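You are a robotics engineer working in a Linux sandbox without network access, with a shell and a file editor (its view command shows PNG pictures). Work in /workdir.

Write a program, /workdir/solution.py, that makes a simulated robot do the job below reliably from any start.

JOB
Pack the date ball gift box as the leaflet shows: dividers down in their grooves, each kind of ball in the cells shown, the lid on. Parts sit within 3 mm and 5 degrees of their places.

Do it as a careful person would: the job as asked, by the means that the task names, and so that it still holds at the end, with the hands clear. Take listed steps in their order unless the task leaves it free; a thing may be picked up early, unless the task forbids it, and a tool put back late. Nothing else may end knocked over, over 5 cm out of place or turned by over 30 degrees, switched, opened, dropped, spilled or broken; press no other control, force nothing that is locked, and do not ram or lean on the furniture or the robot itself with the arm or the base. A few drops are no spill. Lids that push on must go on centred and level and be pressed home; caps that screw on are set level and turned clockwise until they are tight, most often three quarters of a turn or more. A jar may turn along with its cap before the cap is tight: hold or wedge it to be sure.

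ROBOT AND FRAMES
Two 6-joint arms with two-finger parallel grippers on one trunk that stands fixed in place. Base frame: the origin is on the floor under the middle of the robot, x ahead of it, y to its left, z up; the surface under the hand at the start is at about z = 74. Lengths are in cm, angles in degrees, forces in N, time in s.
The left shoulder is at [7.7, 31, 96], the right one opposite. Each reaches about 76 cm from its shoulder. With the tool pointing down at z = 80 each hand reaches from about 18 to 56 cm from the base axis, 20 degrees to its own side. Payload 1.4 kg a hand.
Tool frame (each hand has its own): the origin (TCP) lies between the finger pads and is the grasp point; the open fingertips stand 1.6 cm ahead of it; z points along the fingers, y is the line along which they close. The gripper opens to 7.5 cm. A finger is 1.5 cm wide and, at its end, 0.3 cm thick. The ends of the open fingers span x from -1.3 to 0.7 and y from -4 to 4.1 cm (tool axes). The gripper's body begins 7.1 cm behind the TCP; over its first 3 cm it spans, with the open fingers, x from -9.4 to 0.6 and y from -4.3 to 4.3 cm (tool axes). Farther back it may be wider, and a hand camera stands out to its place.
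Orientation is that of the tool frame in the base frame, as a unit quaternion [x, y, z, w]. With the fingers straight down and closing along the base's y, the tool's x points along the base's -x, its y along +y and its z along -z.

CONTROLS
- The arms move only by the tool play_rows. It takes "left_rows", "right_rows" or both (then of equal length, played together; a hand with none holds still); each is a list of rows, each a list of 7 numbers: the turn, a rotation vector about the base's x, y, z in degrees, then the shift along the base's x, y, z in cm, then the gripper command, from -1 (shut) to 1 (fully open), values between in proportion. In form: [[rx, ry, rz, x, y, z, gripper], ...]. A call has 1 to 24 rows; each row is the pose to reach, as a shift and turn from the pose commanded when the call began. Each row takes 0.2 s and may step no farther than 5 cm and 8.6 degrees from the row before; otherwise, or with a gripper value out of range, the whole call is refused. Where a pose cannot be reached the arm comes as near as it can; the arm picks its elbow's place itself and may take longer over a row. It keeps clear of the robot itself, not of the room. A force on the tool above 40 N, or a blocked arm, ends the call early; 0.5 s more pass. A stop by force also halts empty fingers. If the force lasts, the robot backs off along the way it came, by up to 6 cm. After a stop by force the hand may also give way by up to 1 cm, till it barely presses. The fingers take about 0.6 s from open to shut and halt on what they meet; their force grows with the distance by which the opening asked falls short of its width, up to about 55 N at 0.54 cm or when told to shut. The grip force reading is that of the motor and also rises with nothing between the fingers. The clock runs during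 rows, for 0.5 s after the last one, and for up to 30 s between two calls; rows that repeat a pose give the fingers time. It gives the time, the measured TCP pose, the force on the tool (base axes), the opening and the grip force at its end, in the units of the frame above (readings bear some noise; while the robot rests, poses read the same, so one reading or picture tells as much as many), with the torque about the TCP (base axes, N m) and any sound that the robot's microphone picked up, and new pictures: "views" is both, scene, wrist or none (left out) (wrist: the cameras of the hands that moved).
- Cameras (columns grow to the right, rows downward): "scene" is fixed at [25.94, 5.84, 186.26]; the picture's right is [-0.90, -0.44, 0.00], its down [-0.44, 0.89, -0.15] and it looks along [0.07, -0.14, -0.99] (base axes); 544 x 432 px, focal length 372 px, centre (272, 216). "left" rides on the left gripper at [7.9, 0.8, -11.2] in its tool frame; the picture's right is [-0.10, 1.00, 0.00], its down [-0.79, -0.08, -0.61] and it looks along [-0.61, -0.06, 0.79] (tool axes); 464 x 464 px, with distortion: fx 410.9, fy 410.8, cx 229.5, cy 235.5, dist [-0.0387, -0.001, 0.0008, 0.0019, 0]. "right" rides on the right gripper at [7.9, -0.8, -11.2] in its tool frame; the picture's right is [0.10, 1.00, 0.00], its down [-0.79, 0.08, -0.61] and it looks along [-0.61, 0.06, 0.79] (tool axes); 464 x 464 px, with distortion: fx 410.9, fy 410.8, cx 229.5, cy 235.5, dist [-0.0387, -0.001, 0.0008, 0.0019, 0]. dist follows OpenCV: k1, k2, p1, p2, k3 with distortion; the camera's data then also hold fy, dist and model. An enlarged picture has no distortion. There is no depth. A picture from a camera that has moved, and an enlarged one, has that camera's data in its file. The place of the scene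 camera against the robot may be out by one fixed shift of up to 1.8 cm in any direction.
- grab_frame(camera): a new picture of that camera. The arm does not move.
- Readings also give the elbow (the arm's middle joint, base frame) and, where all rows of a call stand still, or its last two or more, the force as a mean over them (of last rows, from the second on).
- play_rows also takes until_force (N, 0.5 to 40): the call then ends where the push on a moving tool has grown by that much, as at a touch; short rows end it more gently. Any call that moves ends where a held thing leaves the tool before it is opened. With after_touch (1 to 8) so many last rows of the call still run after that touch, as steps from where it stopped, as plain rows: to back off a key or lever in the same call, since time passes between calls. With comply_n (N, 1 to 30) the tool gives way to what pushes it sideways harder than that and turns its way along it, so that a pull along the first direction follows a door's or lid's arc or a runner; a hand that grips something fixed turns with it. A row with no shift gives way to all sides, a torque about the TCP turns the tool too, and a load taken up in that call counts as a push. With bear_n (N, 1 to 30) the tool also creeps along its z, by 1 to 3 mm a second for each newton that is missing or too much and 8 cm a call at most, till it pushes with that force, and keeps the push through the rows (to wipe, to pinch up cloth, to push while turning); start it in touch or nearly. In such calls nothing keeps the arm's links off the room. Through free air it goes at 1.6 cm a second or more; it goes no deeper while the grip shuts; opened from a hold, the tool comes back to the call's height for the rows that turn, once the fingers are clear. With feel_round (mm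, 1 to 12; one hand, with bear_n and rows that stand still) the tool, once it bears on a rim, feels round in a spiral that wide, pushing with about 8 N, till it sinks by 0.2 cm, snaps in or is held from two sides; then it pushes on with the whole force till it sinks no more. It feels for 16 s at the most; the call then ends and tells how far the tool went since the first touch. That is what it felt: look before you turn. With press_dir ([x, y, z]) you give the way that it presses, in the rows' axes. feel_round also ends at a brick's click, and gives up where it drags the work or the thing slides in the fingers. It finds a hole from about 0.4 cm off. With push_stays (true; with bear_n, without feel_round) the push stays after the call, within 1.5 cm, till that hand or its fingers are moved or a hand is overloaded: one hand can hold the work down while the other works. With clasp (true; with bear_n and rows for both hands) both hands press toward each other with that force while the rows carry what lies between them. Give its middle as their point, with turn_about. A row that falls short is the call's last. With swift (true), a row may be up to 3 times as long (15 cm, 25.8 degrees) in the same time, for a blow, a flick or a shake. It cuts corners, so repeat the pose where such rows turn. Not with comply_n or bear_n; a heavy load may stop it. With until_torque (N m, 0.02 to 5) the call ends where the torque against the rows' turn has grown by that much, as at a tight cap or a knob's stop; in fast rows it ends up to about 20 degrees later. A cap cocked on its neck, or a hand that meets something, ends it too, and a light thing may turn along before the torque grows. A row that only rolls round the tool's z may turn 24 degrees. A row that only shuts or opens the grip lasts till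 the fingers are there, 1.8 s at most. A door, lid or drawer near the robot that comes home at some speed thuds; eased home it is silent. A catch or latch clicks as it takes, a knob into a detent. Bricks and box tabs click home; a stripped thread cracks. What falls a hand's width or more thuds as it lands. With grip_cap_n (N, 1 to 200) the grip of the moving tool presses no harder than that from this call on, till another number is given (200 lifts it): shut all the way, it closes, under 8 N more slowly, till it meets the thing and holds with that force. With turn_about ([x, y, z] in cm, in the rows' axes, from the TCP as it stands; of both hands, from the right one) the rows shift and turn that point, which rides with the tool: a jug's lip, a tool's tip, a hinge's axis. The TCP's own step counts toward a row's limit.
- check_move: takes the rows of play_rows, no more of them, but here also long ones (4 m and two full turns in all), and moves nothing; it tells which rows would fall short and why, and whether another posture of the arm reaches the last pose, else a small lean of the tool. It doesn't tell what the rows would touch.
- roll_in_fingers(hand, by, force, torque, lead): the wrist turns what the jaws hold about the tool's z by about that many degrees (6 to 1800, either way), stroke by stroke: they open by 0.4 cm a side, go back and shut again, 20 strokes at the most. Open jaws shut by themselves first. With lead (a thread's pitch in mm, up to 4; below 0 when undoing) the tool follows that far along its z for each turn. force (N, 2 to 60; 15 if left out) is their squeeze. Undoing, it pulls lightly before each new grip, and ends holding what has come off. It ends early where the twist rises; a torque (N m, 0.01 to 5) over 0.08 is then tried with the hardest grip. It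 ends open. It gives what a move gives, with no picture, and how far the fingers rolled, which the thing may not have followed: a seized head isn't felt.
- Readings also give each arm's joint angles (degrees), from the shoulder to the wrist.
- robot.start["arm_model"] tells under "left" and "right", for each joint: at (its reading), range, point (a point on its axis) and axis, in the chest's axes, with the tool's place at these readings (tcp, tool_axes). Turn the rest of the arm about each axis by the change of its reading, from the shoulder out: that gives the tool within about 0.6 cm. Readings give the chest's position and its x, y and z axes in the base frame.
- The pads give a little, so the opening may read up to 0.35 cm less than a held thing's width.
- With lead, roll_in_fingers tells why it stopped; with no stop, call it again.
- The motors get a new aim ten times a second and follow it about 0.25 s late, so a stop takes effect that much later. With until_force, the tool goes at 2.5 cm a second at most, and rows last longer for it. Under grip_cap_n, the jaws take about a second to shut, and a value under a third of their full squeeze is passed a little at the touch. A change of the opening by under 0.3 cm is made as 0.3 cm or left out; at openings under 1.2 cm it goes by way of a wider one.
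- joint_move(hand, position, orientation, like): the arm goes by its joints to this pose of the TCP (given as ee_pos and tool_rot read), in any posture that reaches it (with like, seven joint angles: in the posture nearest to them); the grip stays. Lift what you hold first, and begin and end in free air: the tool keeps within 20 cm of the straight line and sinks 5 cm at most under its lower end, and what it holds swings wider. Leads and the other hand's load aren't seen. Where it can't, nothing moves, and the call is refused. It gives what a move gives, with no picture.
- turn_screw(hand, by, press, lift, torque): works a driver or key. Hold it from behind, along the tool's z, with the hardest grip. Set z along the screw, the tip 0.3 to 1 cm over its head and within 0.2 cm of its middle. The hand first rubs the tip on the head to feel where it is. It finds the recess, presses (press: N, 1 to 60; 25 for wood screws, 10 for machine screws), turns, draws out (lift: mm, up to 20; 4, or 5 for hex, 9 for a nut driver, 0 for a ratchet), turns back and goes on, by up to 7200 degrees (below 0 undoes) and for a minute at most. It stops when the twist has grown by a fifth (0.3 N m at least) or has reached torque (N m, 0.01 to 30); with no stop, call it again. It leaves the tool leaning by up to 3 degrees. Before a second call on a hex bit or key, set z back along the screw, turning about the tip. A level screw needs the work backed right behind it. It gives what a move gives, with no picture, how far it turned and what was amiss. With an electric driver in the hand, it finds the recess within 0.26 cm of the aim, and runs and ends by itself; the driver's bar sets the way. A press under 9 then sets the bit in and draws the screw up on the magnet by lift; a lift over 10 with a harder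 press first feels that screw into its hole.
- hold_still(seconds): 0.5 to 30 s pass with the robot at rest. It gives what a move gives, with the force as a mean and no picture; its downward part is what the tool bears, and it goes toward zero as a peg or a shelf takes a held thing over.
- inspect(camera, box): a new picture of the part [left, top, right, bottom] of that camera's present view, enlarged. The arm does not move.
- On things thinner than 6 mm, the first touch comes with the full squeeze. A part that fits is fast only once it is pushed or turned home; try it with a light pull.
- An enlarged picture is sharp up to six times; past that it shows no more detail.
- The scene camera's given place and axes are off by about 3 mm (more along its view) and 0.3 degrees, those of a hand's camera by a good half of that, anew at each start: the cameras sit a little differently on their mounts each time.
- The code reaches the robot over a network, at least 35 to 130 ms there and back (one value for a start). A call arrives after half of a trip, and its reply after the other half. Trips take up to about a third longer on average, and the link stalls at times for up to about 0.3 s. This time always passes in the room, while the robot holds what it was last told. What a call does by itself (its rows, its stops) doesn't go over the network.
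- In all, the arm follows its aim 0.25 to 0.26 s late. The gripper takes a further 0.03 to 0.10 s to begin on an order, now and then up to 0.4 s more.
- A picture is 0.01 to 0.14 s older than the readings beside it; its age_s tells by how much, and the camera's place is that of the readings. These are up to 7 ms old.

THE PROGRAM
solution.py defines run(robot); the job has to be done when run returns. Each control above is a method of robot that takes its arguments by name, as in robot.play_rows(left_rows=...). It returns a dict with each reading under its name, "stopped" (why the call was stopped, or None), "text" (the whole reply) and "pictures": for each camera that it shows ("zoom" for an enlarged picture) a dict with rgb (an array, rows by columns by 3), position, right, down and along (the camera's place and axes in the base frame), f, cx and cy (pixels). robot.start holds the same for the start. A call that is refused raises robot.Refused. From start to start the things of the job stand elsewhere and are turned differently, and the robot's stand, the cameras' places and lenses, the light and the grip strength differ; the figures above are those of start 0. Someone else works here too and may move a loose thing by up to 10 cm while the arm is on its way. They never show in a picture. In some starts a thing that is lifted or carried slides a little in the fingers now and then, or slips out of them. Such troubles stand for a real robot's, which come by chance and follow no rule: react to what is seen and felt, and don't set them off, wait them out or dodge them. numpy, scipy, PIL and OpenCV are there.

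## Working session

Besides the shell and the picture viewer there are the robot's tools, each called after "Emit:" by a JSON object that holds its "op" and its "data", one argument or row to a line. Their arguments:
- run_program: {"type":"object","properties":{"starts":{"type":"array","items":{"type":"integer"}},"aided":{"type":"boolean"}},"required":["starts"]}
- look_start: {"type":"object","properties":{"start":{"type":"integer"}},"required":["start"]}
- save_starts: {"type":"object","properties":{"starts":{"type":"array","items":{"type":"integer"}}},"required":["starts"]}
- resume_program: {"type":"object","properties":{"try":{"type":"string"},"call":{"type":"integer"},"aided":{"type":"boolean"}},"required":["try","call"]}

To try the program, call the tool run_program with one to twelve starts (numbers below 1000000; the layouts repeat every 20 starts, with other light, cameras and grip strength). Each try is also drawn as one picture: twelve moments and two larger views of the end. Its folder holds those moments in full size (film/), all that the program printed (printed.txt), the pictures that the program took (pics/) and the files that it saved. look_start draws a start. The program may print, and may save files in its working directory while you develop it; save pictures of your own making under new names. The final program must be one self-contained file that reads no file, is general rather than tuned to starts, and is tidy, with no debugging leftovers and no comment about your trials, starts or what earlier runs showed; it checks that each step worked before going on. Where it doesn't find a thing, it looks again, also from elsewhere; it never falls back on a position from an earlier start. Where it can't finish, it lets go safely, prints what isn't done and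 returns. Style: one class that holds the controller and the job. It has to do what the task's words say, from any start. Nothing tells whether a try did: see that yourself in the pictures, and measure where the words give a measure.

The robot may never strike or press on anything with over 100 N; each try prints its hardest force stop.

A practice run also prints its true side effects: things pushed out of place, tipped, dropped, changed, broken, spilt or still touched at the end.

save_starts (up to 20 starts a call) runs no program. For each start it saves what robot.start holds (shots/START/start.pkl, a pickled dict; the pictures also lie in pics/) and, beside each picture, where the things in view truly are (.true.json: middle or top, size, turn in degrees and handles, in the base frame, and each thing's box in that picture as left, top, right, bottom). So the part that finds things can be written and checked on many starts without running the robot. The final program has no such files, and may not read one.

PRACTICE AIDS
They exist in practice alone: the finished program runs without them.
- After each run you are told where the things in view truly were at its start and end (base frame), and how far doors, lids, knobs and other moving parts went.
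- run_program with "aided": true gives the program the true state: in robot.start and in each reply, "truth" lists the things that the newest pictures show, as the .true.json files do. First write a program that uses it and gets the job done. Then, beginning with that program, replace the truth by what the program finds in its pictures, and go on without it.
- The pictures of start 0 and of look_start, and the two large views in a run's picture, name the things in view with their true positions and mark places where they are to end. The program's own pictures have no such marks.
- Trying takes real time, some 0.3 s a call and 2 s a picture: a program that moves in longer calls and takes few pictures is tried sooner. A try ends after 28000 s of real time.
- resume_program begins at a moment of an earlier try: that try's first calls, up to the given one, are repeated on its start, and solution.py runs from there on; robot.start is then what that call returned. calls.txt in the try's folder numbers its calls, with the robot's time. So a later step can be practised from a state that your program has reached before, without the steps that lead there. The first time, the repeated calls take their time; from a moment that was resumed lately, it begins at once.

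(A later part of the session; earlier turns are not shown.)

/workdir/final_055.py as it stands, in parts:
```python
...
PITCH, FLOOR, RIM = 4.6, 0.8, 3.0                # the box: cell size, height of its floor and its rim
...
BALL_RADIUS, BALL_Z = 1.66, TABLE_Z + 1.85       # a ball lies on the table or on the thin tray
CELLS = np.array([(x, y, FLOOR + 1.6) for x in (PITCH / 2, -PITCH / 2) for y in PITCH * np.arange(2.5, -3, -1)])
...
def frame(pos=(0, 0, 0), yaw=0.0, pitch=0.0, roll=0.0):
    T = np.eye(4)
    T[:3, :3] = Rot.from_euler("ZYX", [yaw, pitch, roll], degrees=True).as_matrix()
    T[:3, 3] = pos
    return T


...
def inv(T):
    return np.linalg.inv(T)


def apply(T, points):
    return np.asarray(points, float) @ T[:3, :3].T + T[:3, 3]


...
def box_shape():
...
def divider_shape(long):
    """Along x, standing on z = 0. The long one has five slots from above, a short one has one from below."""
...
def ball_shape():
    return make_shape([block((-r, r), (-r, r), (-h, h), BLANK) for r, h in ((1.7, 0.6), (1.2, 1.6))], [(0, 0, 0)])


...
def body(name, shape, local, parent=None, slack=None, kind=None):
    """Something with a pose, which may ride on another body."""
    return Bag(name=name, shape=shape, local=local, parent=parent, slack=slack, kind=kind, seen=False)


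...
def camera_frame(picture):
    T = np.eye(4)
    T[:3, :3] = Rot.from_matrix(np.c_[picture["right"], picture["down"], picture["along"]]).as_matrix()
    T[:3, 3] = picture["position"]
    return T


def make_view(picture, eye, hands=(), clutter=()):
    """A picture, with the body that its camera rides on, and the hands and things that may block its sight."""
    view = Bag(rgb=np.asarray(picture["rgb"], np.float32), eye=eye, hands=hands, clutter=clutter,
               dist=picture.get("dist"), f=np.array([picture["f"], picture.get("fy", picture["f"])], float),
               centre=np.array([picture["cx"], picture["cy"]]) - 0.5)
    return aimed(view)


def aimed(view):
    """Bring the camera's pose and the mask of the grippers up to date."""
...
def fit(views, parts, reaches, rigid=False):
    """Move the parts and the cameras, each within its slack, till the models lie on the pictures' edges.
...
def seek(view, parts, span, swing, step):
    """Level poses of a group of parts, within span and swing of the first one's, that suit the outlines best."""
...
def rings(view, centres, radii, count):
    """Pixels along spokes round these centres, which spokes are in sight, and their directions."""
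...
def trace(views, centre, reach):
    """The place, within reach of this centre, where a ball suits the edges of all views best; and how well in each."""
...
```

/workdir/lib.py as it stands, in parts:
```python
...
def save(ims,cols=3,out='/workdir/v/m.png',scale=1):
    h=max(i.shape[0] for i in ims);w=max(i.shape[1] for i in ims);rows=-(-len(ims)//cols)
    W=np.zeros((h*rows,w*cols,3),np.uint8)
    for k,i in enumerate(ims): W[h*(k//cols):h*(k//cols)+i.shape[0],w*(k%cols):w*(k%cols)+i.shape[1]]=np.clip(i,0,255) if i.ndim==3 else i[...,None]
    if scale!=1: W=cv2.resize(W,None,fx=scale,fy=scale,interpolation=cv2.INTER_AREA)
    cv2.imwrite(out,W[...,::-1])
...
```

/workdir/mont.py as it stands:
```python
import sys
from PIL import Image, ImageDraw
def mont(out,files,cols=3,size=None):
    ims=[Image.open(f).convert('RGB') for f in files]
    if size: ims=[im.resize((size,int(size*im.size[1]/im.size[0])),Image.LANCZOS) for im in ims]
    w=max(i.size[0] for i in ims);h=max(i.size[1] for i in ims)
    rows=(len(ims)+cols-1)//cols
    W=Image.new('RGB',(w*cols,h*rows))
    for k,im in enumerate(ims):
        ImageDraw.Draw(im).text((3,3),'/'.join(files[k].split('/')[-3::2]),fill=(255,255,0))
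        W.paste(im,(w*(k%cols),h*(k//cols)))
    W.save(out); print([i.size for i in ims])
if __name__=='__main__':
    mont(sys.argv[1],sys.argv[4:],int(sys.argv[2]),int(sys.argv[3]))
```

```bash
cd /workdir && sed -n 860,1120p solution.py
```

```text
    def route(self, arm, goals, pace):
        """Joint angles for straight lines through these poses of the hand, easing in at the last."""
        poses, last = [], arm.read
        for goal in goals:
            goal = read_pose(arm, goal)
            step = gap(last, goal)
            n = int(max(norm(step[3:]), norm(step[:3]) / 2.2) / pace) + 1
            poses += [moved(last, step * k / n) for k in range(1, n + 1)]
            last = goal
        poses[-1:] = [moved(last, -step / n * share) for share in (0.5, 0.2, 0.07, 0)]
        path = [arm.q]
        for T in poses:
            path.append(inverse(arm, T, path[-1])[0])
        return path[1:]

    def move(self, arm, goal, free=True):
        return self.drive(arm, self.route(arm, [goal], 2.5), free)

    def shift_joints(self, arm, step, free=True):
        """A small move of some joints. Those that have too short a way take a run-up; the shoulder ends sinking."""
        goal, heading = arm.q + step, np.sign(step)
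        heading[SHOULDER] = abs(heading[SHOULDER])
        back = step - heading * np.maximum(heading * step, JOINT_RUN_UP)
        if np.abs(back).max() > 0.01:
            self.drive(arm, [arm.q + back], free)
        run = heading * np.maximum(heading * (goal - arm.q), 0)
        return self.drive(arm, [arm.q + run * (1 - left ** 2) for left in np.linspace(1, 0, 8)[1:]], free)

    def sink(self, arm, angle):
        """Lower the hand by the shoulder alone, pushing a little harder where it stops short."""
        goal = arm.q[SHOULDER] + angle
        for extra in (0, 0.3, 0.7):
            if arm.q[SHOULDER] < goal - 0.25:
                self.shift_joints(arm, np.eye(6)[SHOULDER] * (goal + extra - arm.q[SHOULDER]), False)

    def nudge(self, arm, goal, points, levelling=0.5, free=True):
        """A fine move that brings these points of the hand where the goal has them, with as few joints as will do.

        What the shoulder alone could make good counts little. The points' differences in height count by levelling.
        """
        J, now = forward(arm, arm.q)[1], apply(arm.hand.local, points)
        effects = [J[3:] + np.radians(1) * np.cross(J[:3].T, r).T for r in now - arm.hand.local[:3, 3]]
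        table = np.dstack([effects, apply(goal, points) - now])
        height = table[:, 2].mean(0)
        table = (table - table[..., SHOULDER, None] * height / height[SHOULDER]) * [[1], [1], [levelling]]
        table = np.vstack([*table, 0.4 * height, 0.03 * np.c_[J[:3], gap(arm.hand.local, goal)[:3]]])
        options = []
        for used in product((0, 1), repeat=6):
            effect = table[:, :6] * used
            step = np.linalg.lstsq(effect, table[:, 6], rcond=None)[0] * used
            scatter = ((effect * (JOINT_SCATTER + 0.04 * np.abs(step))) ** 2).sum()
            options.append((norm(effect @ step - table[:, 6]) ** 2 + 0.7 * scatter, step))
        return self.shift_joints(arm, min(options[1:], key=lambda option: option[0])[1], free)

    def bear(self, arm, goal, force, point):
        """Push down at a point, on the way to a pose as read: each joint is led by as much as its load bends it."""
        J, q = forward(arm, arm.q)[1], inverse(arm, goal, arm.q, -5)[0]
        lever = (point - arm.hand.local[:3, 3]) / 100
        torques = np.degrees(J[3:].T @ -UP) / 100 + J[:3].T @ np.cross(lever, -UP)
        lead = np.degrees(force * torques / JOINT_STIFFNESS) + arm.drag * np.sign(np.round(q - arm.q, 1))
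        steps = np.linspace(inverse(arm, arm.command, arm.q, -5)[0], q + arm.sag + lead, 5)[[1, 2, 3, 4, 4, 4]]
        return self.play(arm, paced(arm.command, [forward(arm, step)[0] for step in steps]))

    def travel(self, arm, goal, site, height=88.0):
        """Rise, cross to another site at a safe height, and sink to the goal.

        Where the other arm is in the way, it is parked first. Where the trunk is, the hand goes outward first.
        """
        arm.site, arm.bias, other = site, arm.biases.get(site, arm.bias), self.other(arm)
        for outward in (0, 5):
            arm.hand.local = true_pose(arm, arm.read)
            start = frame((outward, 0, 0)) @ arm.hand.local
            way = [start] * bool(outward) + [raised(T, max(0, height - T[2, 3])) for T in (start, goal)]
            path = self.route(arm, way + [goal], 3.0)
            if other.site != "park" and min(arms_gap(arm, q, other, other.q) for q in path) < ARM_GAP / 2:
                self.park(other)
            if self.drive(arm, path, True):
                return True
            if body_gap(arm, arm.read) > 0:
                break
        return False

    def park(self, arm):
        if not any(self.travel(arm, tool_frame((25, 52 * arm.side, 100)), "park", height) for height in (98, 92, 95)):
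            raise RuntimeError(f"the {arm.name} arm could not be cleared away")

    def miss(self, arm, goal):
        """How far the arm falls short of a pose."""
        return inverse(arm, read_pose(arm, goal), rest_angles(arm, goal), 4.0)[1]

    def clearance(self, arm, goal, other_goal):
        """The gap between the arms when this one is at its goal and the other at the other."""
        other = self.other(arm)
        q, other_q = (inverse(one, T, rest_angles(one, T))[0] for one, T in ((arm, goal), (other, other_goal)))
        return arms_gap(arm, q, other, other_q)

    def strain(self, arm, poses, bend=95):
        """How ill these poses suit an arm: 100 and more is out of reach, and a stretched elbow is set less exactly."""
        reached = [inverse(arm, read_pose(arm, T), rest_angles(arm, T), 4.0) for T in poses]
        cramped = max(0, -min(body_gap(arm, read_pose(arm, T)) for T in poses))
        stretched = max(100 + miss if miss > 0.3 else max(0, bend - q[ELBOW]) for q, miss in reached)
        return stretched + cramped * (10 + 15 * cramped)

    # ------------------------------------------------------------ looking

    def view_of(self, arm, picture):
        arm.read = camera_frame(picture) @ inv(arm.mount)
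        arm.q, arm.hand.local = inverse(arm, arm.read, arm.q, -5)[0], true_pose(arm, arm.read)
        hands = [a.hand for a in self.arms]
        held = [part for part in self.dividers + [self.lid] if any(part.parent is hand for hand in hands)]
        return make_view(picture, arm.hand, hands, [self.plate, *held, *(ball for ball in self.balls if ball.parent)])

    def snap(self, arm):
        return self.view_of(arm, self.robot.grab_frame(camera=arm.name)["pictures"][arm.name])

    def zoom(self, arm, points, margin=1.5):
        """An enlarged picture of these points, with a margin in cm."""
        camera = aimed(arm.lens)
        pixels, depth = project(camera, points)
        half = min(np.ptp(pixels, axis=0).max() / 2 + margin * camera.f[0] / depth.min(), 231)
        middle = np.clip((pixels.min(0) + pixels.max(0)) / 2, half, 463 - half)
        reply = self.robot.inspect(camera=arm.name, box=[int(v) for v in np.r_[middle - half, middle + half]])
        return self.view_of(arm, reply["pictures"]["zoom"])

    def with_load(self, part):
        """A part, and the dividers and the lid that sit in or on it."""
        return [part] + [other for other in self.dividers + [self.lid] if other.parent is part]

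    def settle(self, views, parts, reaches=(1.0, 0.5, 0.25, 0.15), least=0.55):
        """Fit models to pictures. Where all of them are well matched, learn from that where the hands are."""
        if parts[0] is self.box and parts[-1] is self.lid:
            least *= WINDOW_LOSS
        bodies = parts + [view.eye for view in views]
        before = [b.local for b in bodies]
        fit(views, parts, reaches)
        if any(view.share < least or view.found < 25 for view in views):
            for b, local in zip(bodies, before):
                b.local = local
            return False
        for arm in self.arms:
            if any(view.eye is arm.hand for view in views):
                arm.bias = arm.biases[arm.site] = swing(arm, arm.read).T @ gap(arm.read, arm.hand.local)
        return True

    def recognise(self, arm, part, afar=False):
        """Find a part in the hand's picture. Close by, a small offset is the hand's error, a large one a moved part."""
        view, parts, expected = self.snap(arm), self.with_load(part), part.local
        hand, doubt = arm.hand.local, 0 if afar else 2.0 if arm.site in arm.biases else 6.0
        share, relative, load = 0.6, None, [p.local for p in parts[1:]]
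        for span, turn_by, step in [(20, 30, 1.0)] if afar else [(5, 6, 0.7), (13, 35, 1.0)]:
            for _, pose in seek(aimed(view), parts, span, turn_by, step) if share < 0.7 else ():
                part.local = pose
                fit([view], parts, (1.6, 1.0, 0.5), rigid=True)
                fit([view], parts, (1.0, 1.0, 0.5, 0.25))
                if view.share > share and view.found > 40:
                    share, relative, load = view.share, inv(arm.hand.local) @ part.local, [p.local for p in parts[1:]]
                for thing, local in zip([arm.hand] + parts, [hand, expected] + load):
                    thing.local = local
        if relative is None:
            return False
        level = np.r_[np.degrees(np.cross((hand @ relative)[:3, 2], UP)), 0, 0, 0]
        seen = moved(hand, level) @ relative
        if part.slack == FALLEN_SLACK:
            part.local = hand @ relative
        elif norm(seen[:2, 3] - expected[:2, 3]) > doubt or abs(yaw_of(seen) - yaw_of(expected)) > 1 + 1.5 * doubt:
            part.local = frame((*seen[:2, 3], expected[2, 3]), yaw_of(seen))
        arm.hand.local = part.local @ inv(relative)
        if not self.settle([view], parts, (0.3, 0.15)):
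            part.local, arm.hand.local = expected, hand
            return False
        part.seen = True
        return True

    def outlook(self, arm, target, angles, others=()):
        """The first pose, of (bearing, elevation, range), that sees the target, clear of the other hand's poses."""
        options = []
        for heading, elevation, distance in angles:
            T = viewpoint(arm, target, heading, elevation, distance)
            crowding = max(0, 1 - body_gap(arm, T), *[ARM_GAP - self.clearance(arm, T, other) for other in others])
            hidden = 0.1 * overhang(arm, T, (max(target[0], self.box.local[0, 3]) - 7, 0, TABLE_Z))
            options.append((0.05 * self.strain(arm, [T], 40) + crowding + hidden, T))
            if options[-1][0] == 0:
                break
        return min(options, key=lambda option: option[0])[1]

    def face(self, arm, target, site, elevation, distance):
        """Turn the hand's camera on a target, from straight behind it if the arm reaches that."""
        radial = bearing(target - arm.base)
        angles = [(share * radial, elevation + more, distance - abs(more) / 4)
                  for more in (0, -8, -16, 10, 20) for share in (0, 0.5, 1)]
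        self.travel(arm, self.outlook(arm, target, angles), site)

    def find(self, arm, part):
        """Look at a whole part from close by, so that the hand knows where it is. If need be, search from afar."""
        centre = part.shape.points.mean(0)
        for shift in [None] * part.seen + [(0, 0, 0), (0, -13, 0), (0, 13, 0), (-8, 0, 0), (8, 0, 0)]:
            if shift:
                guess, part.local = part.local, frame(shift) @ part.local
                self.face(arm, apply(part.local, centre), "afar", 50, 46)
                if not self.recognise(arm, part, True):
                    part.local = guess
                    continue
            self.face(arm, apply(part.local, centre), part.name, 60, 35)
            if self.recognise(arm, part):
                return
        raise RuntimeError(f"the {part.name} was not found")

    # ------------------------------------------------------------ setting a part into or onto the box

    def offset(self, part, place):
        """How far the key points of a part are from where this place on the box has them, in the place's axes."""
        return apply(inv(self.box.local @ place) @ pose_of(part), part.shape.ends) - part.shape.ends

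    def watch(self, arm, part, coarse=False):
        """Both cameras look at the box and at the part that the hand holds over it."""
        has_edges, ends = len(part.shape.points) > 0, apply(pose_of(part), part.shape.ends)
        views = [self.snap(arm), self.zoom(self.other(arm), ends, 3.5 if has_edges else 9)]
        reaches = (1.6, 1.0, 0.5, 0.25, 0.15) if coarse else (0.6, 0.3, 0.15)
        if has_edges:
            return self.settle(views, self.with_load(self.box) + [part], reaches, 0.4) and part.share > 0.4
        if not self.settle(views, self.with_load(self.box), reaches, 0.45):
            return False
        if part.kind is not None:
            reach = (0.8, 0.8, 0.15) if part.parent is self.box else 0.8 if coarse else 0.4
            centre, match = trace(views, ends[0], reach)
            part.share = match.sum()
            if match[0] > 0.15 or part.parent is self.box:
                part.local[:3, 3] = apply(inv(pose_of(part.parent)), centre)
        return True

    def station(self, arm, over, target, bearings):
        """Bring the other hand to where it sees a point of the box from the side, clear of the arm's pose over it."""
        watcher, stands = self.other(arm), ((35, 36), (42, 38), (35, 42), (42, 46), (50, 42))
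        angles = [(yaw_of(self.box.local) + a, rise, far) for a in bearings for rise, far in stands]
        others = [raised(self.box.local @ over, height) for height in (-1, 7)]
        goal = self.outlook(watcher, apply(self.box.local, target), angles, others)
        if norm(gap(watcher.hand.local, goal)[3:]) > 1.5:
            self.travel(watcher, goal, "watch")

    def bring(self, arm, part, entry, target, bearings):
        """Carry a part over its entry, till both cameras have it and the box in sight."""
        watcher = self.other(arm)
        for attempt in range(4):
            over, order = entry @ inv(part.local), np.roll(bearings, -attempt)
            if attempt:
                self.park(arm)
                self.find(watcher, self.box)
                watcher.biases.pop("watch", None)
            if watcher.site == "watch":
                self.station(arm, over, target, order)
            elif watcher.site != "park":
                self.park(watcher)
            before = self.box.local
            self.travel(arm, raised(before @ over, 7 if part is self.lid else 2.5), "box", (before @ over)[2, 3] + 4)
            if watcher.site != "watch":
                self.station(arm, over, target, order)
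            if not self.holds(arm):
                return False
            if self.recognise(watcher, self.box) and norm(gap(before, self.box.local)[3:]) < 1.5:
                if part is self.lid:
                    self.move(arm, raised(self.box.local @ over, 2.5))
```

```bash
cd /workdir && cat build.py; cat devtail.py; cat summ.py; ls *.py
```

```text
"""python3 build.py [final] [resume=path] [script=code]"""
import sys,glob
src=''.join(open(f).read() for f in sorted(glob.glob('/workdir/src/*.py')))
o=dict(a.split('=',1) if '=' in a else (a,True) for a in sys.argv[1:])
if 'final' not in o:
    src+=f"\nRESUME={o.get('resume')!r}\nSCRIPT={o.get('script')!r}\nCHECKS=['set_divider','place_ball','close_lid','relay']\n"+open('/workdir/devtail.py').read()
    if 'quiet' in o: src+="\nVERBOSE=False\n"
open('/workdir/solution.py','w').write(src)
compile(src,'solution.py','exec'); print(len(src.split('\n')),'lines')


# ---- development harness
import pickle, time, copy, os
np.set_printoptions(precision=2, suppress=True, linewidth=170)
_N = [0]
_P = [None]
def draw(view, parts, k=1):
    im = cv2.resize(view.rgb.astype(np.uint8), None, fx=k, fy=k, interpolation=cv2.INTER_CUBIC)
    e = edges(aimed(view), parts)
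    for p, h, t in zip(e.pixel, e.half, e.tone):
        a, b = ((p - 0.5 * h + .5) * k - .5) * 16, ((p + 0.5 * h + .5) * k - .5) * 16
        cv2.line(im, tuple(a.astype(int)), tuple(b.astype(int)), [(0, 255, 0), (0, 0, 255), (0, 255, 255)][t], 1, cv2.LINE_AA, 4)
    return im
_fit = fit
def fit(views, parts, reaches, *a, **k):
    n = _N[0] = _N[0] + 1
    keep = [v.rgb for v in views]
    for v in views: v.rgb = v.rgb.astype(np.uint8)
    pickle.dump((views, parts, reaches, a, k), open(f'fit{n:03d}.pkl', 'wb'))
    for v, r in zip(views, keep): v.rgb = r
    before = [v.eye.local for v in views]; t = time.process_time()
    out = _fit(views, parts, reaches, *a, **k)
    print(f' fit{n:03d} c{_P[0].robot.n} {time.process_time()-t:.1f}s', ' '.join(f'{p.name[:3]}:{p.found}/{p.share:.2f}' for p in parts[:1]+parts[1:][-1:]),
          *[f'{v.eye.name[0]}={v.share:.2f}{gap(b, v.eye.local)}' for b, v in zip(before, views)])
    cv2.imwrite(f'fit{n:03d}.jpg', np.hstack([draw(v, parts) for v in views if v.rgb.shape[0] == 464])[..., ::-1])
    return out
class Spy:
    def __init__(s, robot): s.r, s.start, s.Refused, s.n, s.log = robot, robot.start, robot.Refused, 0, []
    def __getattr__(s, name):
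        def call(**kw):
            if name == 'play_rows' and s.__dict__.get('drop') is not None:
                key = [k for k in kw if k.endswith('_rows')][0]; rows = kw[key] = [list(r) for r in kw[key]]
                far = np.array([norm(np.array(r[3:5])) for r in rows])
                if far[-1] > 5 and rows[0][6] == -1:
                    k = int(np.argmax(far >= s.drop * far[-1])); s.drop = None; print('DROP at row', k, 'of', len(rows))
                    for r in rows[max(k - 1, 0):k + 1]: r[6] = 0.6
            r = getattr(s.r, name)(**kw); s.n += 1
            if r.get('stopped') or 'out of reach' in r['text']: print(' !!', s.n, name, r['stopped'], [l for l in r['text'].split('\n') if 'reach' in l or 'stop' in l])
            s.log.append((name, kw, {k: v for k, v in r.items() if k != 'pictures'}))
            if 'left_ee_pos' in r: s.last = r
            if r.get('truth'):
                s.truth = r['truth']; s.box = [b for b in s.truth if b['name'] == 'wooden gift box'] or s.__dict__.get('box')
            return r
        return call
_drive = Packer.drive
def drive(self, arm, path, free):
    q0 = arm.q; ok = _drive(self, arm, path, free)
    if VERBOSE: print(f'  {arm.name[0]} c{self.robot.n} dq{path[-1]-q0} err{arm.q-path[-1]} xyz{(arm.read-forward(arm,path[-1])[0])[:3,3]}', 'sd', round(arm.sag[1],2), round(arm.drag[1],2))
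    return ok
Packer.drive = drive
VERBOSE = True
_offset, _landing, _bear = Packer.offset, Packer.landing, Packer.bear
def true_offset(P, part, place):
    t = getattr(P.robot, '__dict__', {}).get('truth') or []
    box = P.robot.__dict__.get('box')
    if not box or part.kind is None: return []
    B = frame((*box[0]['centre'][:2], 74), wrap(box[0]['yaw'] + 90, 180)) @ place
    c = [apply(inv(B), b['centre']) for b in t if 'ball' in b['name']]
    return ['true', min(c, key=norm)] if c and min(map(norm, c)) < 3 else []
def offset(self, part, place):
    import sys
    o = _offset(self, part, place); who = sys._getframe(1).f_code.co_name
    if who not in ('landing', 'line_up', 'enter'): print(who, o.ravel(), *true_offset(self, part, place))
    return o
def landing(self, *a):
    import sys
    r = _landing(self, *a)
    if sys._getframe(1).f_code.co_name == 'line_up': print('align', round(r[0], 2), r[1].ravel())
    return r
def bear(self, arm, goal, force, point):
    r = _bear(self, arm, goal, force, point); print('bear', force, np.array(self.robot.last[arm.name + '_ft_force']), gap(goal, arm.read)); return r
Packer.offset, Packer.landing, Packer.bear = offset, landing, bear
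_sink = Packer.sink
def sink(self, arm, angle):
    _sink(self, arm, angle); self.sunk = True
_watch = Packer.watch
def watch(self, arm, part, coarse=False):
    r = _watch(self, arm, part, coarse)
    if self.__dict__.pop('sunk', 0) and len(part.shape.points):
        loc = inv(self.box.local) @ pose_of(part); k = [d is part for d in self.dividers]
        pl = frame((0, 0, RIM)) if part is self.lid else frame((0, 0, RIM), 90) if k[0] else frame((0, PITCH * (k.index(True) - 3), RIM))
        print('enter', _offset(self, part, pl).ravel(), r)
    if not r: print('watch failed')
    elif part.kind is not None and part.parent is self.box:
        c = CELLS[norm(CELLS - part.local[:3, 3]).argmin()]; print('rests', part.share, part.local[:3, 3] - c, *true_offset(self, part, frame(c)))
    return r
Packer.sink, Packer.watch = sink, watch
_take, _let, _survey = Packer.take_ball, Packer.let_go, Packer.survey
def take_ball(self, arm, ball, tilt):
    g, c = self.grasp_on(arm, ball.local[:3, 3], tilt); print('take', arm.name, KINDS[ball.kind], ball.local[:3, 3], tilt, 'turn', round(wrap(bearing(g[:3, 1]) - 90 - bearing(g[:3, 3] - arm.base))), 'cost', round(c)); ok = _take(self, arm, ball, tilt)
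    print('took', ok, 'width', arm.hand.width, 'force', self.robot.last[arm.name + '_finger_force'], 'in hand', ball.local[:3, 3]); return ok
def survey(self):
    _survey(self); print('surveyed', len(self.loose()), [(b.kind, *b.local[:2, 3].round().astype(int).tolist()) for b in self.loose()])
Packer.take_ball, Packer.survey = take_ball, survey
_gather, _rescue = Packer.gather, Packer.rescue
def gather(self, ball, cell, headings):
    print('gather', cell, ball.local[:3, 3] - CELLS[cell]); arm = _gather(self, ball, cell, headings)
    if arm: print('gathered', arm.name, arm.hand.width, np.array(self.robot.last[arm.name + '_ft_force']), 'tips', apply(inv(self.box.local) @ arm.hand.local, [(0.5, 0, 1.6), (-0.8, 0, 1.6)]).ravel() - np.tile(CELLS[cell], 2))
    return arm
def rescue(self):
    checkpoint(self); print('== rescue'); return _rescue(self)
Packer.gather, Packer.rescue = gather, rescue
_tipshift = fingertip_shift
def fingertip_shift(views):
    s = _tipshift(views); print('tips', s, _tipshift(views[:1]), _tipshift(views[1:])); return s
_park = Packer.park
def park(self, arm):
    import sys
    if sys._getframe(1).f_code.co_name == 'travel': print(' !! in the way:', arm.name, self.robot.n)
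    _park(self, arm)
Packer.park = park
_pin = pinpoint
def pinpoint(guess, spread, sightings):
    c = _pin(guess, spread, sightings); print(' pin', c, 'seen', *[s - c for e, s in sightings[-2:]]); return c
def keep(P, tag, view):
    v = copy.deepcopy(view); v.rgb = v.rgb.astype(np.uint8)
    pickle.dump(v, open(f'view_{tag}_{P.robot.n:03d}.pkl', 'wb'))
def checkpoint(P):
    r, P.robot = P.robot, None
    pickle.dump((vars(P), _N[0]), open(f'state{r.n:03d}.pkl', 'wb')); P.robot = r
    print('== checkpoint', r.n)
def wrapped(name):
    f = getattr(Packer, name)
    def g(self, *a, **k):
        checkpoint(self); print('==', name, *[x for x in a if isinstance(x, (int, str, tuple, np.integer))])
        return f(self, *a, **k)
    setattr(Packer, name, g)
for _n in CHECKS:
    if hasattr(Packer, _n): wrapped(_n)
def run(robot):
    import sys
    out, sys.stdout = sys.stdout, open('dev.txt', 'w', buffering=1)
    spy = Spy(robot)
    try:
        if RESUME:
            P = _P[0] = Packer.__new__(Packer); P.packed = {}; state, _N[0] = pickle.load(open(RESUME, 'rb')); vars(P).update(state); P.robot = spy; vars(P).setdefault('plate', body('plate', make_shape([block((0, PLATE_X), (-60, 60), (TABLE_Z, PLATE_Z), BLANK)]), frame()))
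            for a in P.arms: vars(a).setdefault('least_width', 0)
            spy.n = int(RESUME[-7:-4])
        else:
            P = _P[0] = Packer(spy)
        exec(SCRIPT, {**globals(), "P": P}) if SCRIPT else P.pack()
    except Exception as e:
        import traceback; traceback.print_exc(file=sys.stdout); print('FAILED', repr(e), file=out)
    finally:
        pickle.dump(spy.log, open('log.pkl', 'wb'))
        sys.stdout = out
        print(*[l for l in open('dev.txt') if l.startswith('Stopped')], 'cpu', round(time.process_time()), 'calls', spy.n)
_spot = spot_balls
def spot_balls(view, near=None, span=0.0):
    r = _spot(view, near, span)
    if near is not None and not r:
        view.near = near.copy(), span; keep(_P[0], 'miss', view); print('missed', _P[0].robot.n)
    return r
"""python3 summ.py run[_start] ... : a few lines per try"""
import sys,re,glob,numpy as np
for a in sys.argv[1:]:
  r,*st=a.split('_')
  for d in sorted(glob.glob(f'/workdir/runs/{int(r):03d}_start{st[0] if st else "*"}')):
    try: t=open(d+'/dev.txt').read()
    except Exception: continue
    M=re.findall(r'== checkpoint (\d+)\n== (\S+) ?(.*)',t); Bd=re.split(r'== checkpoint \d+\n',t)[1:]
    end=max(map(int,re.findall(r' c(\d+) ',t) or [0])); out=[]
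    for k,(m,body) in enumerate(zip(M,Bd)):
        L=body.split('\n'); c=lambda p: sum(l.startswith(p) for l in L)
        n=(int(M[k+1][0]) if k+1<len(M) else end)-int(m[0])
        b=[int(l.split()[1]) for l in L if l.startswith('bear')]
        s=f"{m[0]}:{ {'set_divider':'D','place_ball':'B','close_lid':'LID','relay':'R'}.get(m[1],m[1])}{m[2].split()[-1] if m[2] else ''}"
        arm=[l.split()[1][0] for l in L if l.startswith('take ')]
        if m[1]=='place_ball' and arm: s+=arm[0]+m[2].split()[0]
        s+=f'({n}'+(f' p{c("enter")}' if c('enter')>1 else '')+(f' {max(b)}N' if b else '')+(f' !{c(" !!")}' if c(' !!') else '')+(' miss' if c('took False') else '')+(' DROP' if c('DROP') else '')+(' wf' if c('watch failed') else '')
        for l in L:
            if l.startswith('rests'):
                v=[np.array(x.split(),float) for x in re.findall(r'\[([^\]]*)\]',l)]; s+=' '+'/'.join(f'{np.hypot(*x[:2]):.2f}' for x in v)
        out.append(s+')')
    print(d.split('/')[-1],' '.join(out))
    for l in t.split('\n'):
        if l.startswith('Stopped'): print('  ',l[:110])
    if 'Traceback' in t: print('  ',t.strip().split('\n')[-1])
an1.py
an10.py
an11.py
an12.py
an13.py
an14.py
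an15.py
an16.py
an16h.py
an17.py
an18.py
an19.py
an2.py
an20.py
an21.py
an22.py
an23.py
an24.py
an25.py
an26.py
an27.py
an28.py
an29.py
an3.py
an30.py
an31.py
an32.py
an33.py
an34.py
an35.py
an36.py
an4.py
an40.py
an41.py
an42.py
an43.py
an44.py
an45.py
an46.py
an47.py
an48.py
an49.py
an5.py
an50.py
an51.py
an52.py
an53.py
an54.py
an55.py
an56.py
an6.py
an7.py
an8.py
an9.py
build.py
dev.py
devtail.py
e1.py
e2.py
e3.py
e4.py
e5.py
ed.py
exp1.py
exp2.py
final_051.py
final_055.py
fitlib.py
kin.py
lib.py
lint.py
mod.py
mont.py
s1.py
s2.py
slides.py
solution.py
summ.py
t1.py
t2.py
t3.py
t_fall.py
t_gap.py
t_scene.py
t_win.py
t_win2.py
t_win3.py
tr.py
tr2.py
vis.py
```

```bash
cd /workdir && cat runs/055_start504/pics/716_zoom.json; echo; cat > an57.py <<'EOF'
import sys,json,numpy as np,cv2
from PIL import Image
src=open('/workdir/final_055.py').read(); exec(src)
np.set_printoptions(precision=2,suppress=True,linewidth=150)
def load(f):
    j=json.load(open(f[:-4]+'.json')); p=dict(j); p['rgb']=np.array(Image.open(f).convert('RGB'))
    for k in ('position','right','down','along'): p[k]=np.array(p[k],float)
    eye=body('eye',None,camera_frame(p)@frame((0,0,14)),slack=(2,2,2,.8,.8,.8)); eye.mount=frame((0,0,-14))
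    return make_view(p,eye)
def solve(f,boxpose,cells):
    v=load(f); box=body('box',box_shape(),boxpose,slack=None)
    parts=[box]+[body('d',divider_shape(k==0),frame((0,PITCH*(k-3),FLOOR)) if k else frame((0,0,FLOOR),90),box) for k in range(6)]
    v.clutter=[body('ball',ball_shape(),frame(CELLS[c]),box) for c in cells]
    best=None; e0=v.eye.local
    for _,pose in seek(aimed(v),parts,4,6,0.5):
        box.local=pose; v.eye.local=e0; fit([v],parts,(1.6,1.0,.5,.25,.15))
        if best is None or v.found>best[0]: best=(v.found,v.share,pose,v.eye.local)
    box.local,v.eye.local=best[2:]; aimed(v)
    return v,box,best[:2]
if __name__=='__main__':
    d=sys.argv[1]; bp=frame((float(sys.argv[2]),float(sys.argv[3]),74),float(sys.argv[4])); cell=int(sys.argv[5]); ims=[]
    for n in sys.argv[6:]:
        v,box,q=solve(f'{d}/pics/{n}.png',bp,[cell])
        c0=apply(box.local,CELLS[cell]); c,m=trace([v],c0,(0.8,0.8,0.01))
        print(n,q,apply(inv(box.local),c)-CELLS[cell],m)
        im=v.rgb.astype(np.uint8).copy()
        for cc,col in ((c0,(0,255,0)),(c,(0,0,255))):
            px=rings(v,cc,[BALL_RADIUS],60)[0][:,0]; cv2.polylines(im,[(px*16).astype(np.int32)],True,col,1,cv2.LINE_AA,4)
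        ims.append(cv2.resize(im,(464,464)))
    while len(ims)%3: ims.append(ims[0]*0)
    Image.fromarray(np.vstack([np.hstack(ims[k:k+3]) for k in range(0,len(ims),3)])).save('v/m.png')
EOF
python3 an57.py runs/055_start504 40.4 -10.4 3 4 434_left 435_zoom 465_left 467_zoom 474_zoom 478_zoom 484_zoom 501_right 716_zoom
```

```text
{"position": [27.91, 9.6, 101.91], "right": [0.9601, 0.2639, 0.0926], "down": [-0.0133, -0.2877, 0.9576], "along": [0.2794, -0.9207, -0.2727], "f": 1024.9, "cx": 248.1, "cy": 582.6, "age_s": 0.024}
434_left (122, np.float64(0.7973856209150327)) [0.05 0.11 0.01] [0.54]
435_zoom (294, np.float64(0.708433734939759)) [0.01 0.16 0.01] [0.53]
465_left (149, np.float64(0.7303921568627451)) [ 0.11 -0.04 -0.  ] [0.59]
467_zoom (130, np.float64(0.7692307692307693)) [0.06 0.11 0.01] [0.51]
474_zoom (125, np.float64(0.6868131868131868)) [0.06 0.11 0.01] [0.51]
478_zoom (130, np.float64(0.7027027027027027)) [0.05 0.11 0.01] [0.51]
484_zoom (173, np.float64(0.7899543378995434)) [0.05 0.11 0.01] [0.5]
501_right (202, np.float64(0.6273291925465838)) [0.03 0.21 0.01] [0.52]
716_zoom (136, np.float64(0.6355140186915887)) [-0.4  -0.71  0.01] [0.5]
```

View /workdir/v/m.png

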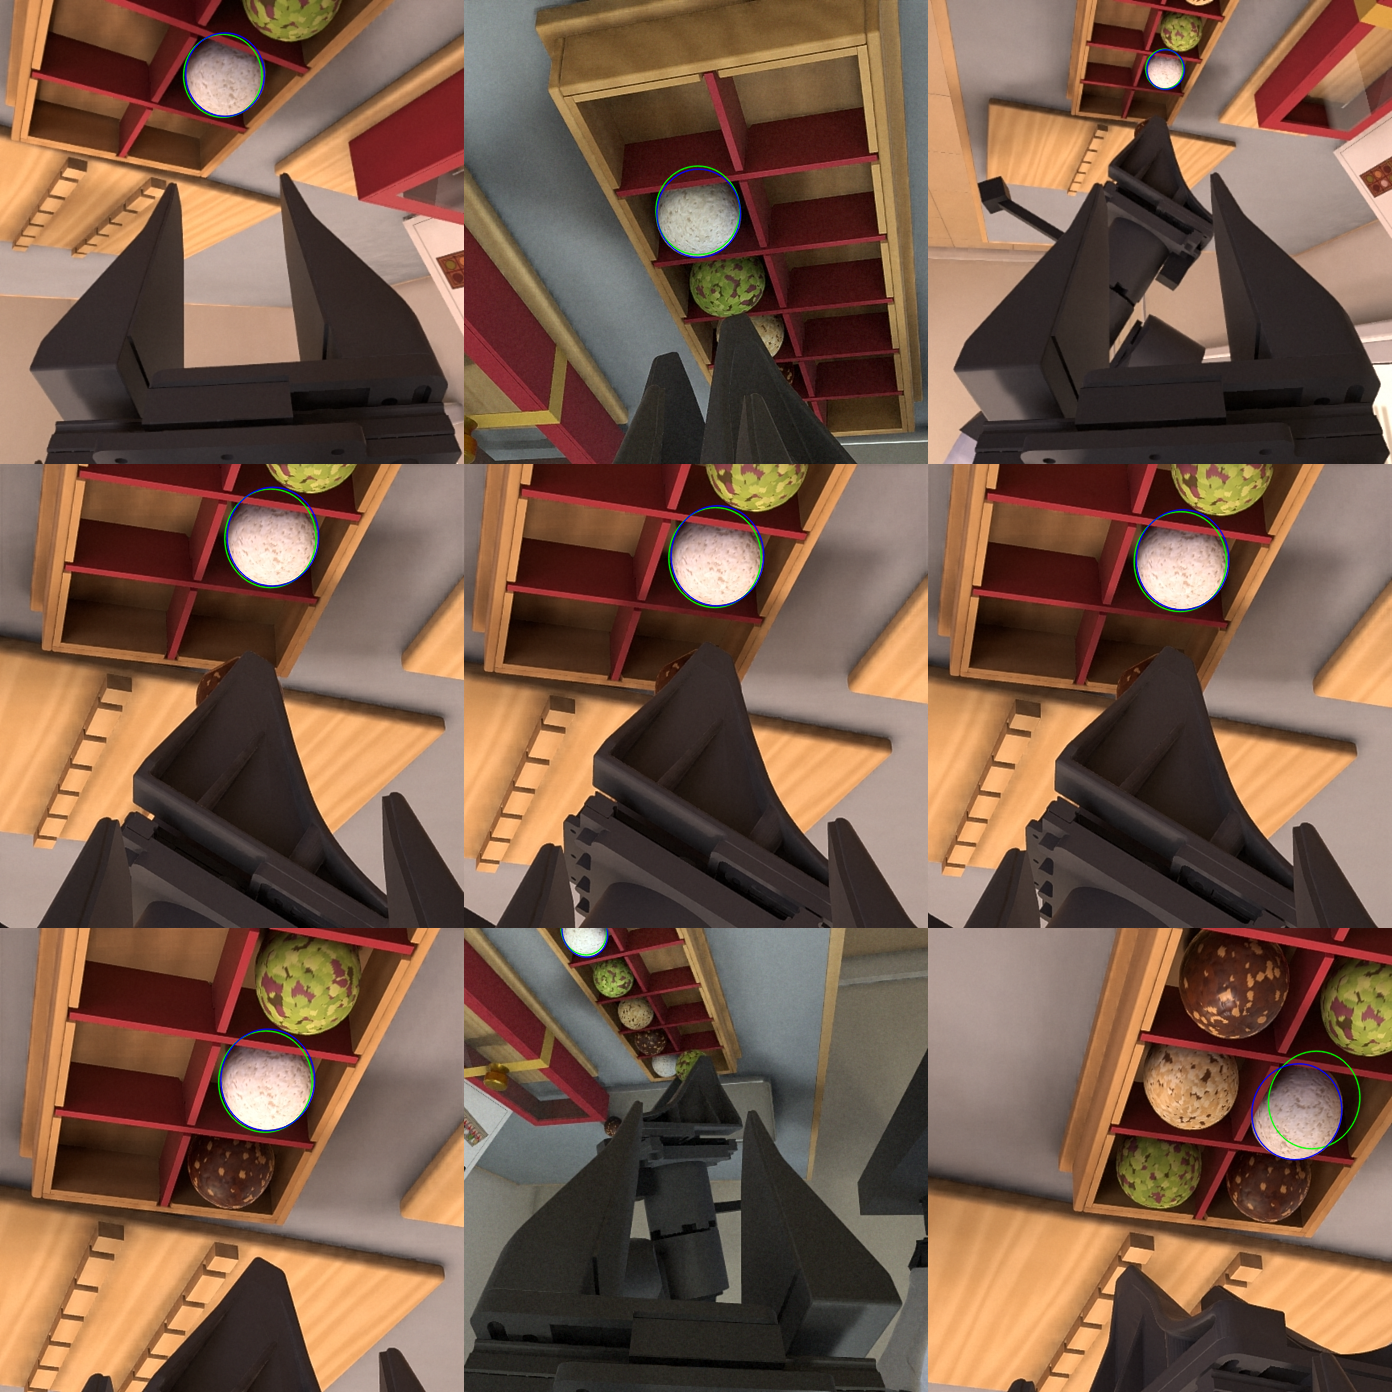

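```bash
cd /workdir && python3 an57.py runs/055_start504 40.4 -10.4 3 4 649_zoom 688_left 690_zoom 693_zoom 699_zoom 702_left 704_zoom 710_zoom 716_zoom
```

```text
649_zoom (235, np.float64(0.5662650602409639)) [-0.34 -0.29  0.01] [0.49]
688_left (142, np.float64(0.6147186147186147)) [-0.39 -0.87  0.01] [0.63]
690_zoom (116, np.float64(0.6628571428571428)) [-0.35 -0.76 -0.01] [0.52]
693_zoom (133, np.float64(0.6717171717171717)) [-0.4  -0.76 -0.01] [0.5]
699_zoom (139, np.float64(0.6495327102803738)) [-0.35 -0.76 -0.01] [0.5]
702_left (145, np.float64(0.6415929203539823)) [-0.37 -0.8   0.01] [0.65]
704_zoom (121, np.float64(0.654054054054054)) [-0.36 -0.78 -0.01] [0.51]
710_zoom (121, np.float64(0.587378640776699)) [-0.4  -0.76 -0.01] [0.5]
716_zoom (136, np.float64(0.6355140186915887)) [-0.4  -0.71  0.01] [0.5]
```

View /workdir/v/m.png

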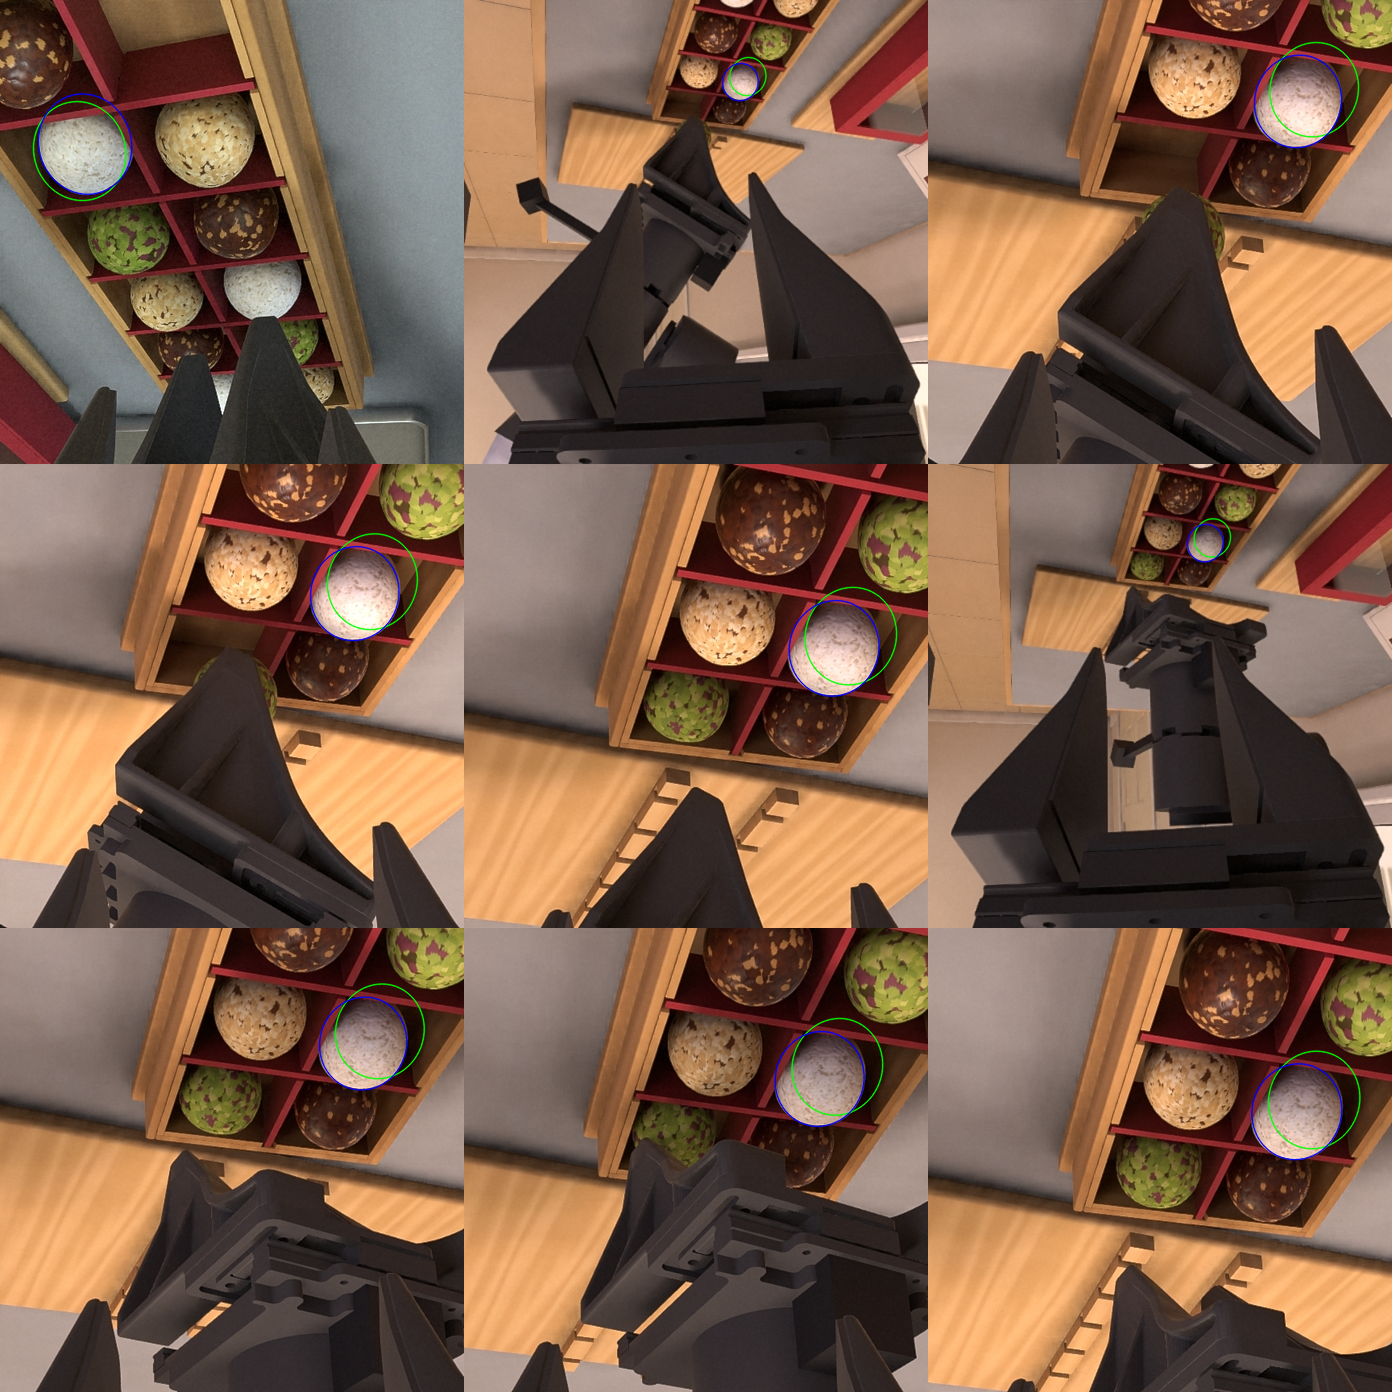

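```bash
cd /workdir && python3 an57.py runs/055_start504 40.4 -10.4 3 4 537_right 557_left 590_right 600_zoom 613_right 626_zoom 638_right 640_zoom 644_zoom
```

```text
537_right (173, np.float64(0.6705426356589147)) [ 0.8  -0.08 -0.  ] [0.1]
557_left (167, np.float64(0.40047961630695444)) [-0.    0.8   0.01] [0.16]
590_right (198, np.float64(0.5755813953488372)) [0.07 0.2  0.01] [0.67]
600_zoom (240, np.float64(0.6486486486486487)) [ 0.02  0.16 -0.  ] [0.41]
613_right (192, np.float64(0.4496487119437939)) [0.06 0.2  0.01] [0.58]
626_zoom (228, np.float64(0.5)) [-0.39 -0.23 -0.01] [0.51]
638_right (183, np.float64(0.4959349593495935)) [-0.34 -0.25  0.01] [0.56]
640_zoom (204, np.float64(0.5298701298701298)) [-0.35 -0.28  0.  ] [0.49]
644_zoom (171, np.float64(0.4803370786516854)) [-0.   -0.05 -0.01] [0.25]
```

View /workdir/v/m.png

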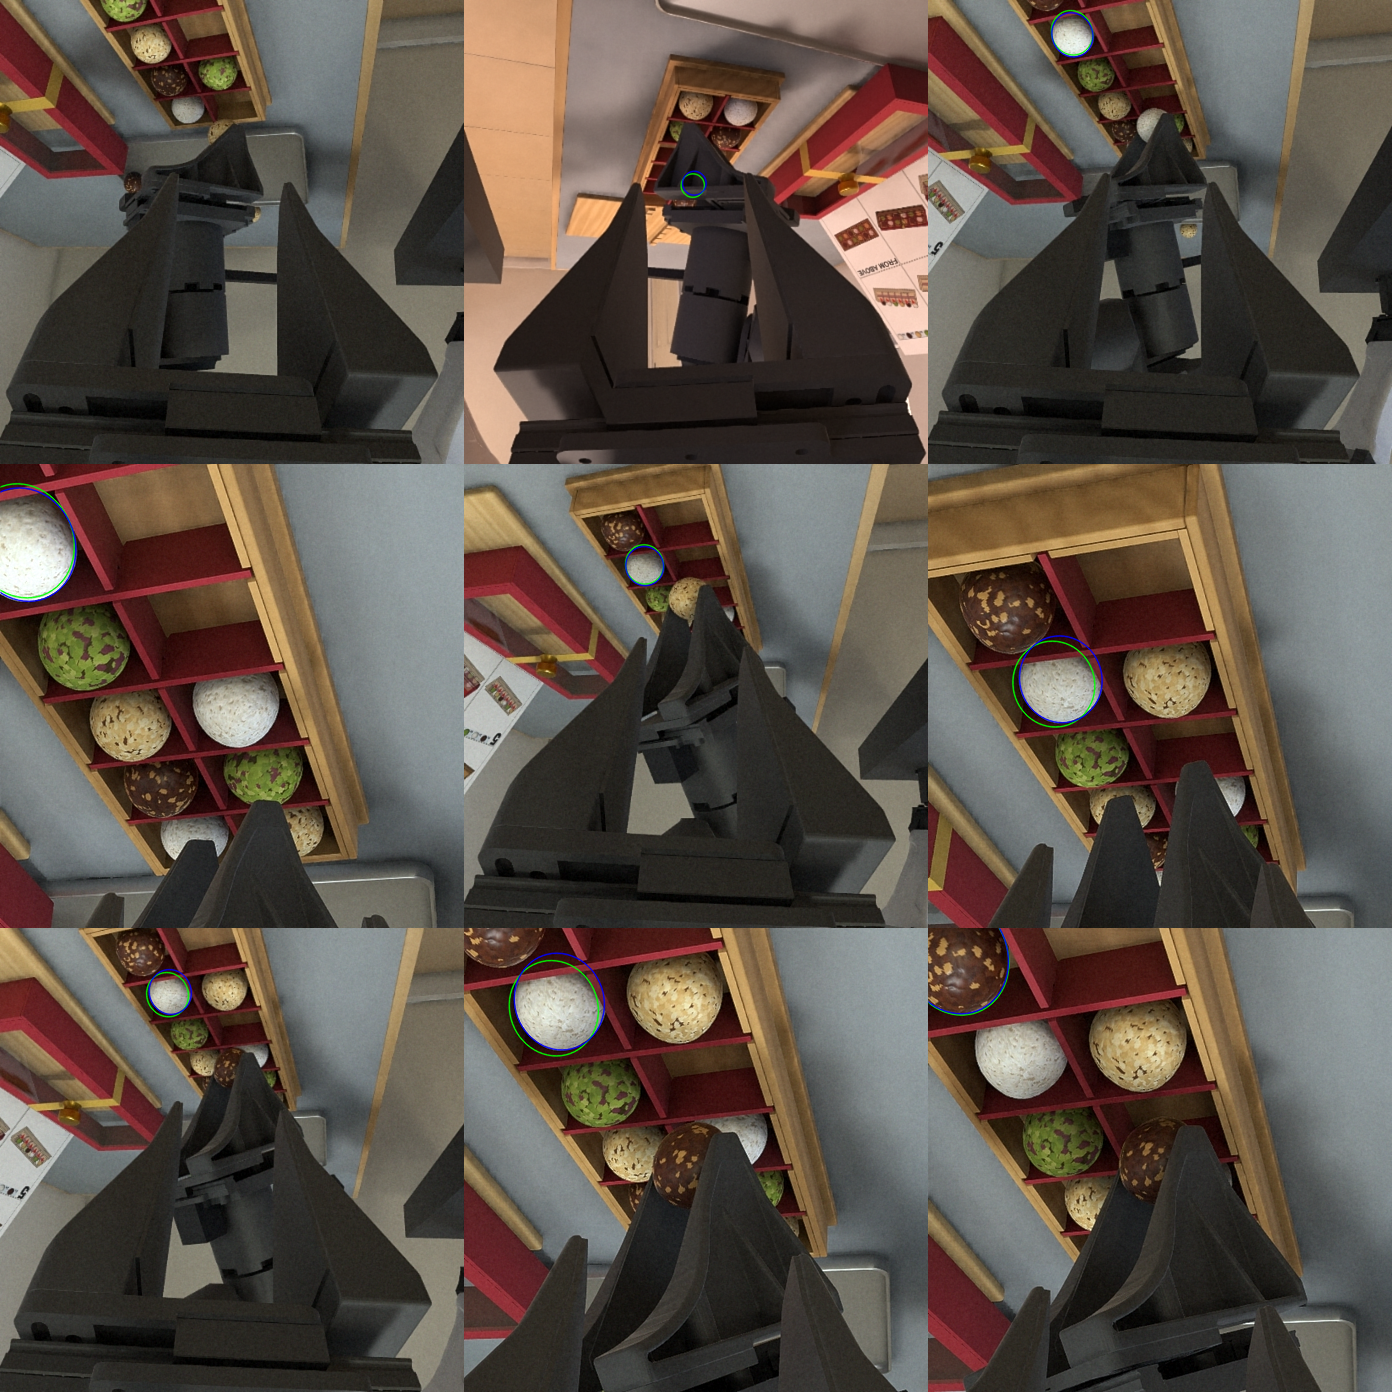

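```bash
cd /workdir && P=runs/055_start504/pics; python3 mont.py v/m.png 3 464 $P/614_left.png $P/619_left.png $P/625_left.png $P/615_zoom.png $P/620_zoom.png $P/626_zoom.png; grep -n "" runs/055_start504/calls.txt | sed -n 565,585p | tr '\n' ';'
```

```text
[(464, 464), (464, 464), (464, 464), (464, 464), (464, 464), (464, 464)]
565:565 863.5 s grab_frame;566:566 863.6 s inspect;567:567 866.1 s play_rows;568:568 868.5 s play_rows;569:569 869.7 s play_rows;570:570 871.6 s play_rows;571:571 871.7 s grab_frame;572:572 871.8 s inspect;573:573 877.6 s play_rows;574:574 877.7 s grab_frame;575:575 880.0 s play_rows;576:576 880.1 s grab_frame;577:577 882.1 s play_rows;578:578 882.1 s grab_frame;579:579 884.4 s play_rows;580:580 886.3 s play_rows;581:581 888.7 s play_rows;582:582 893.3 s play_rows;583:583 893.4 s grab_frame;584:584 894.1 s grab_frame;585:585 894.1 s inspect;
```

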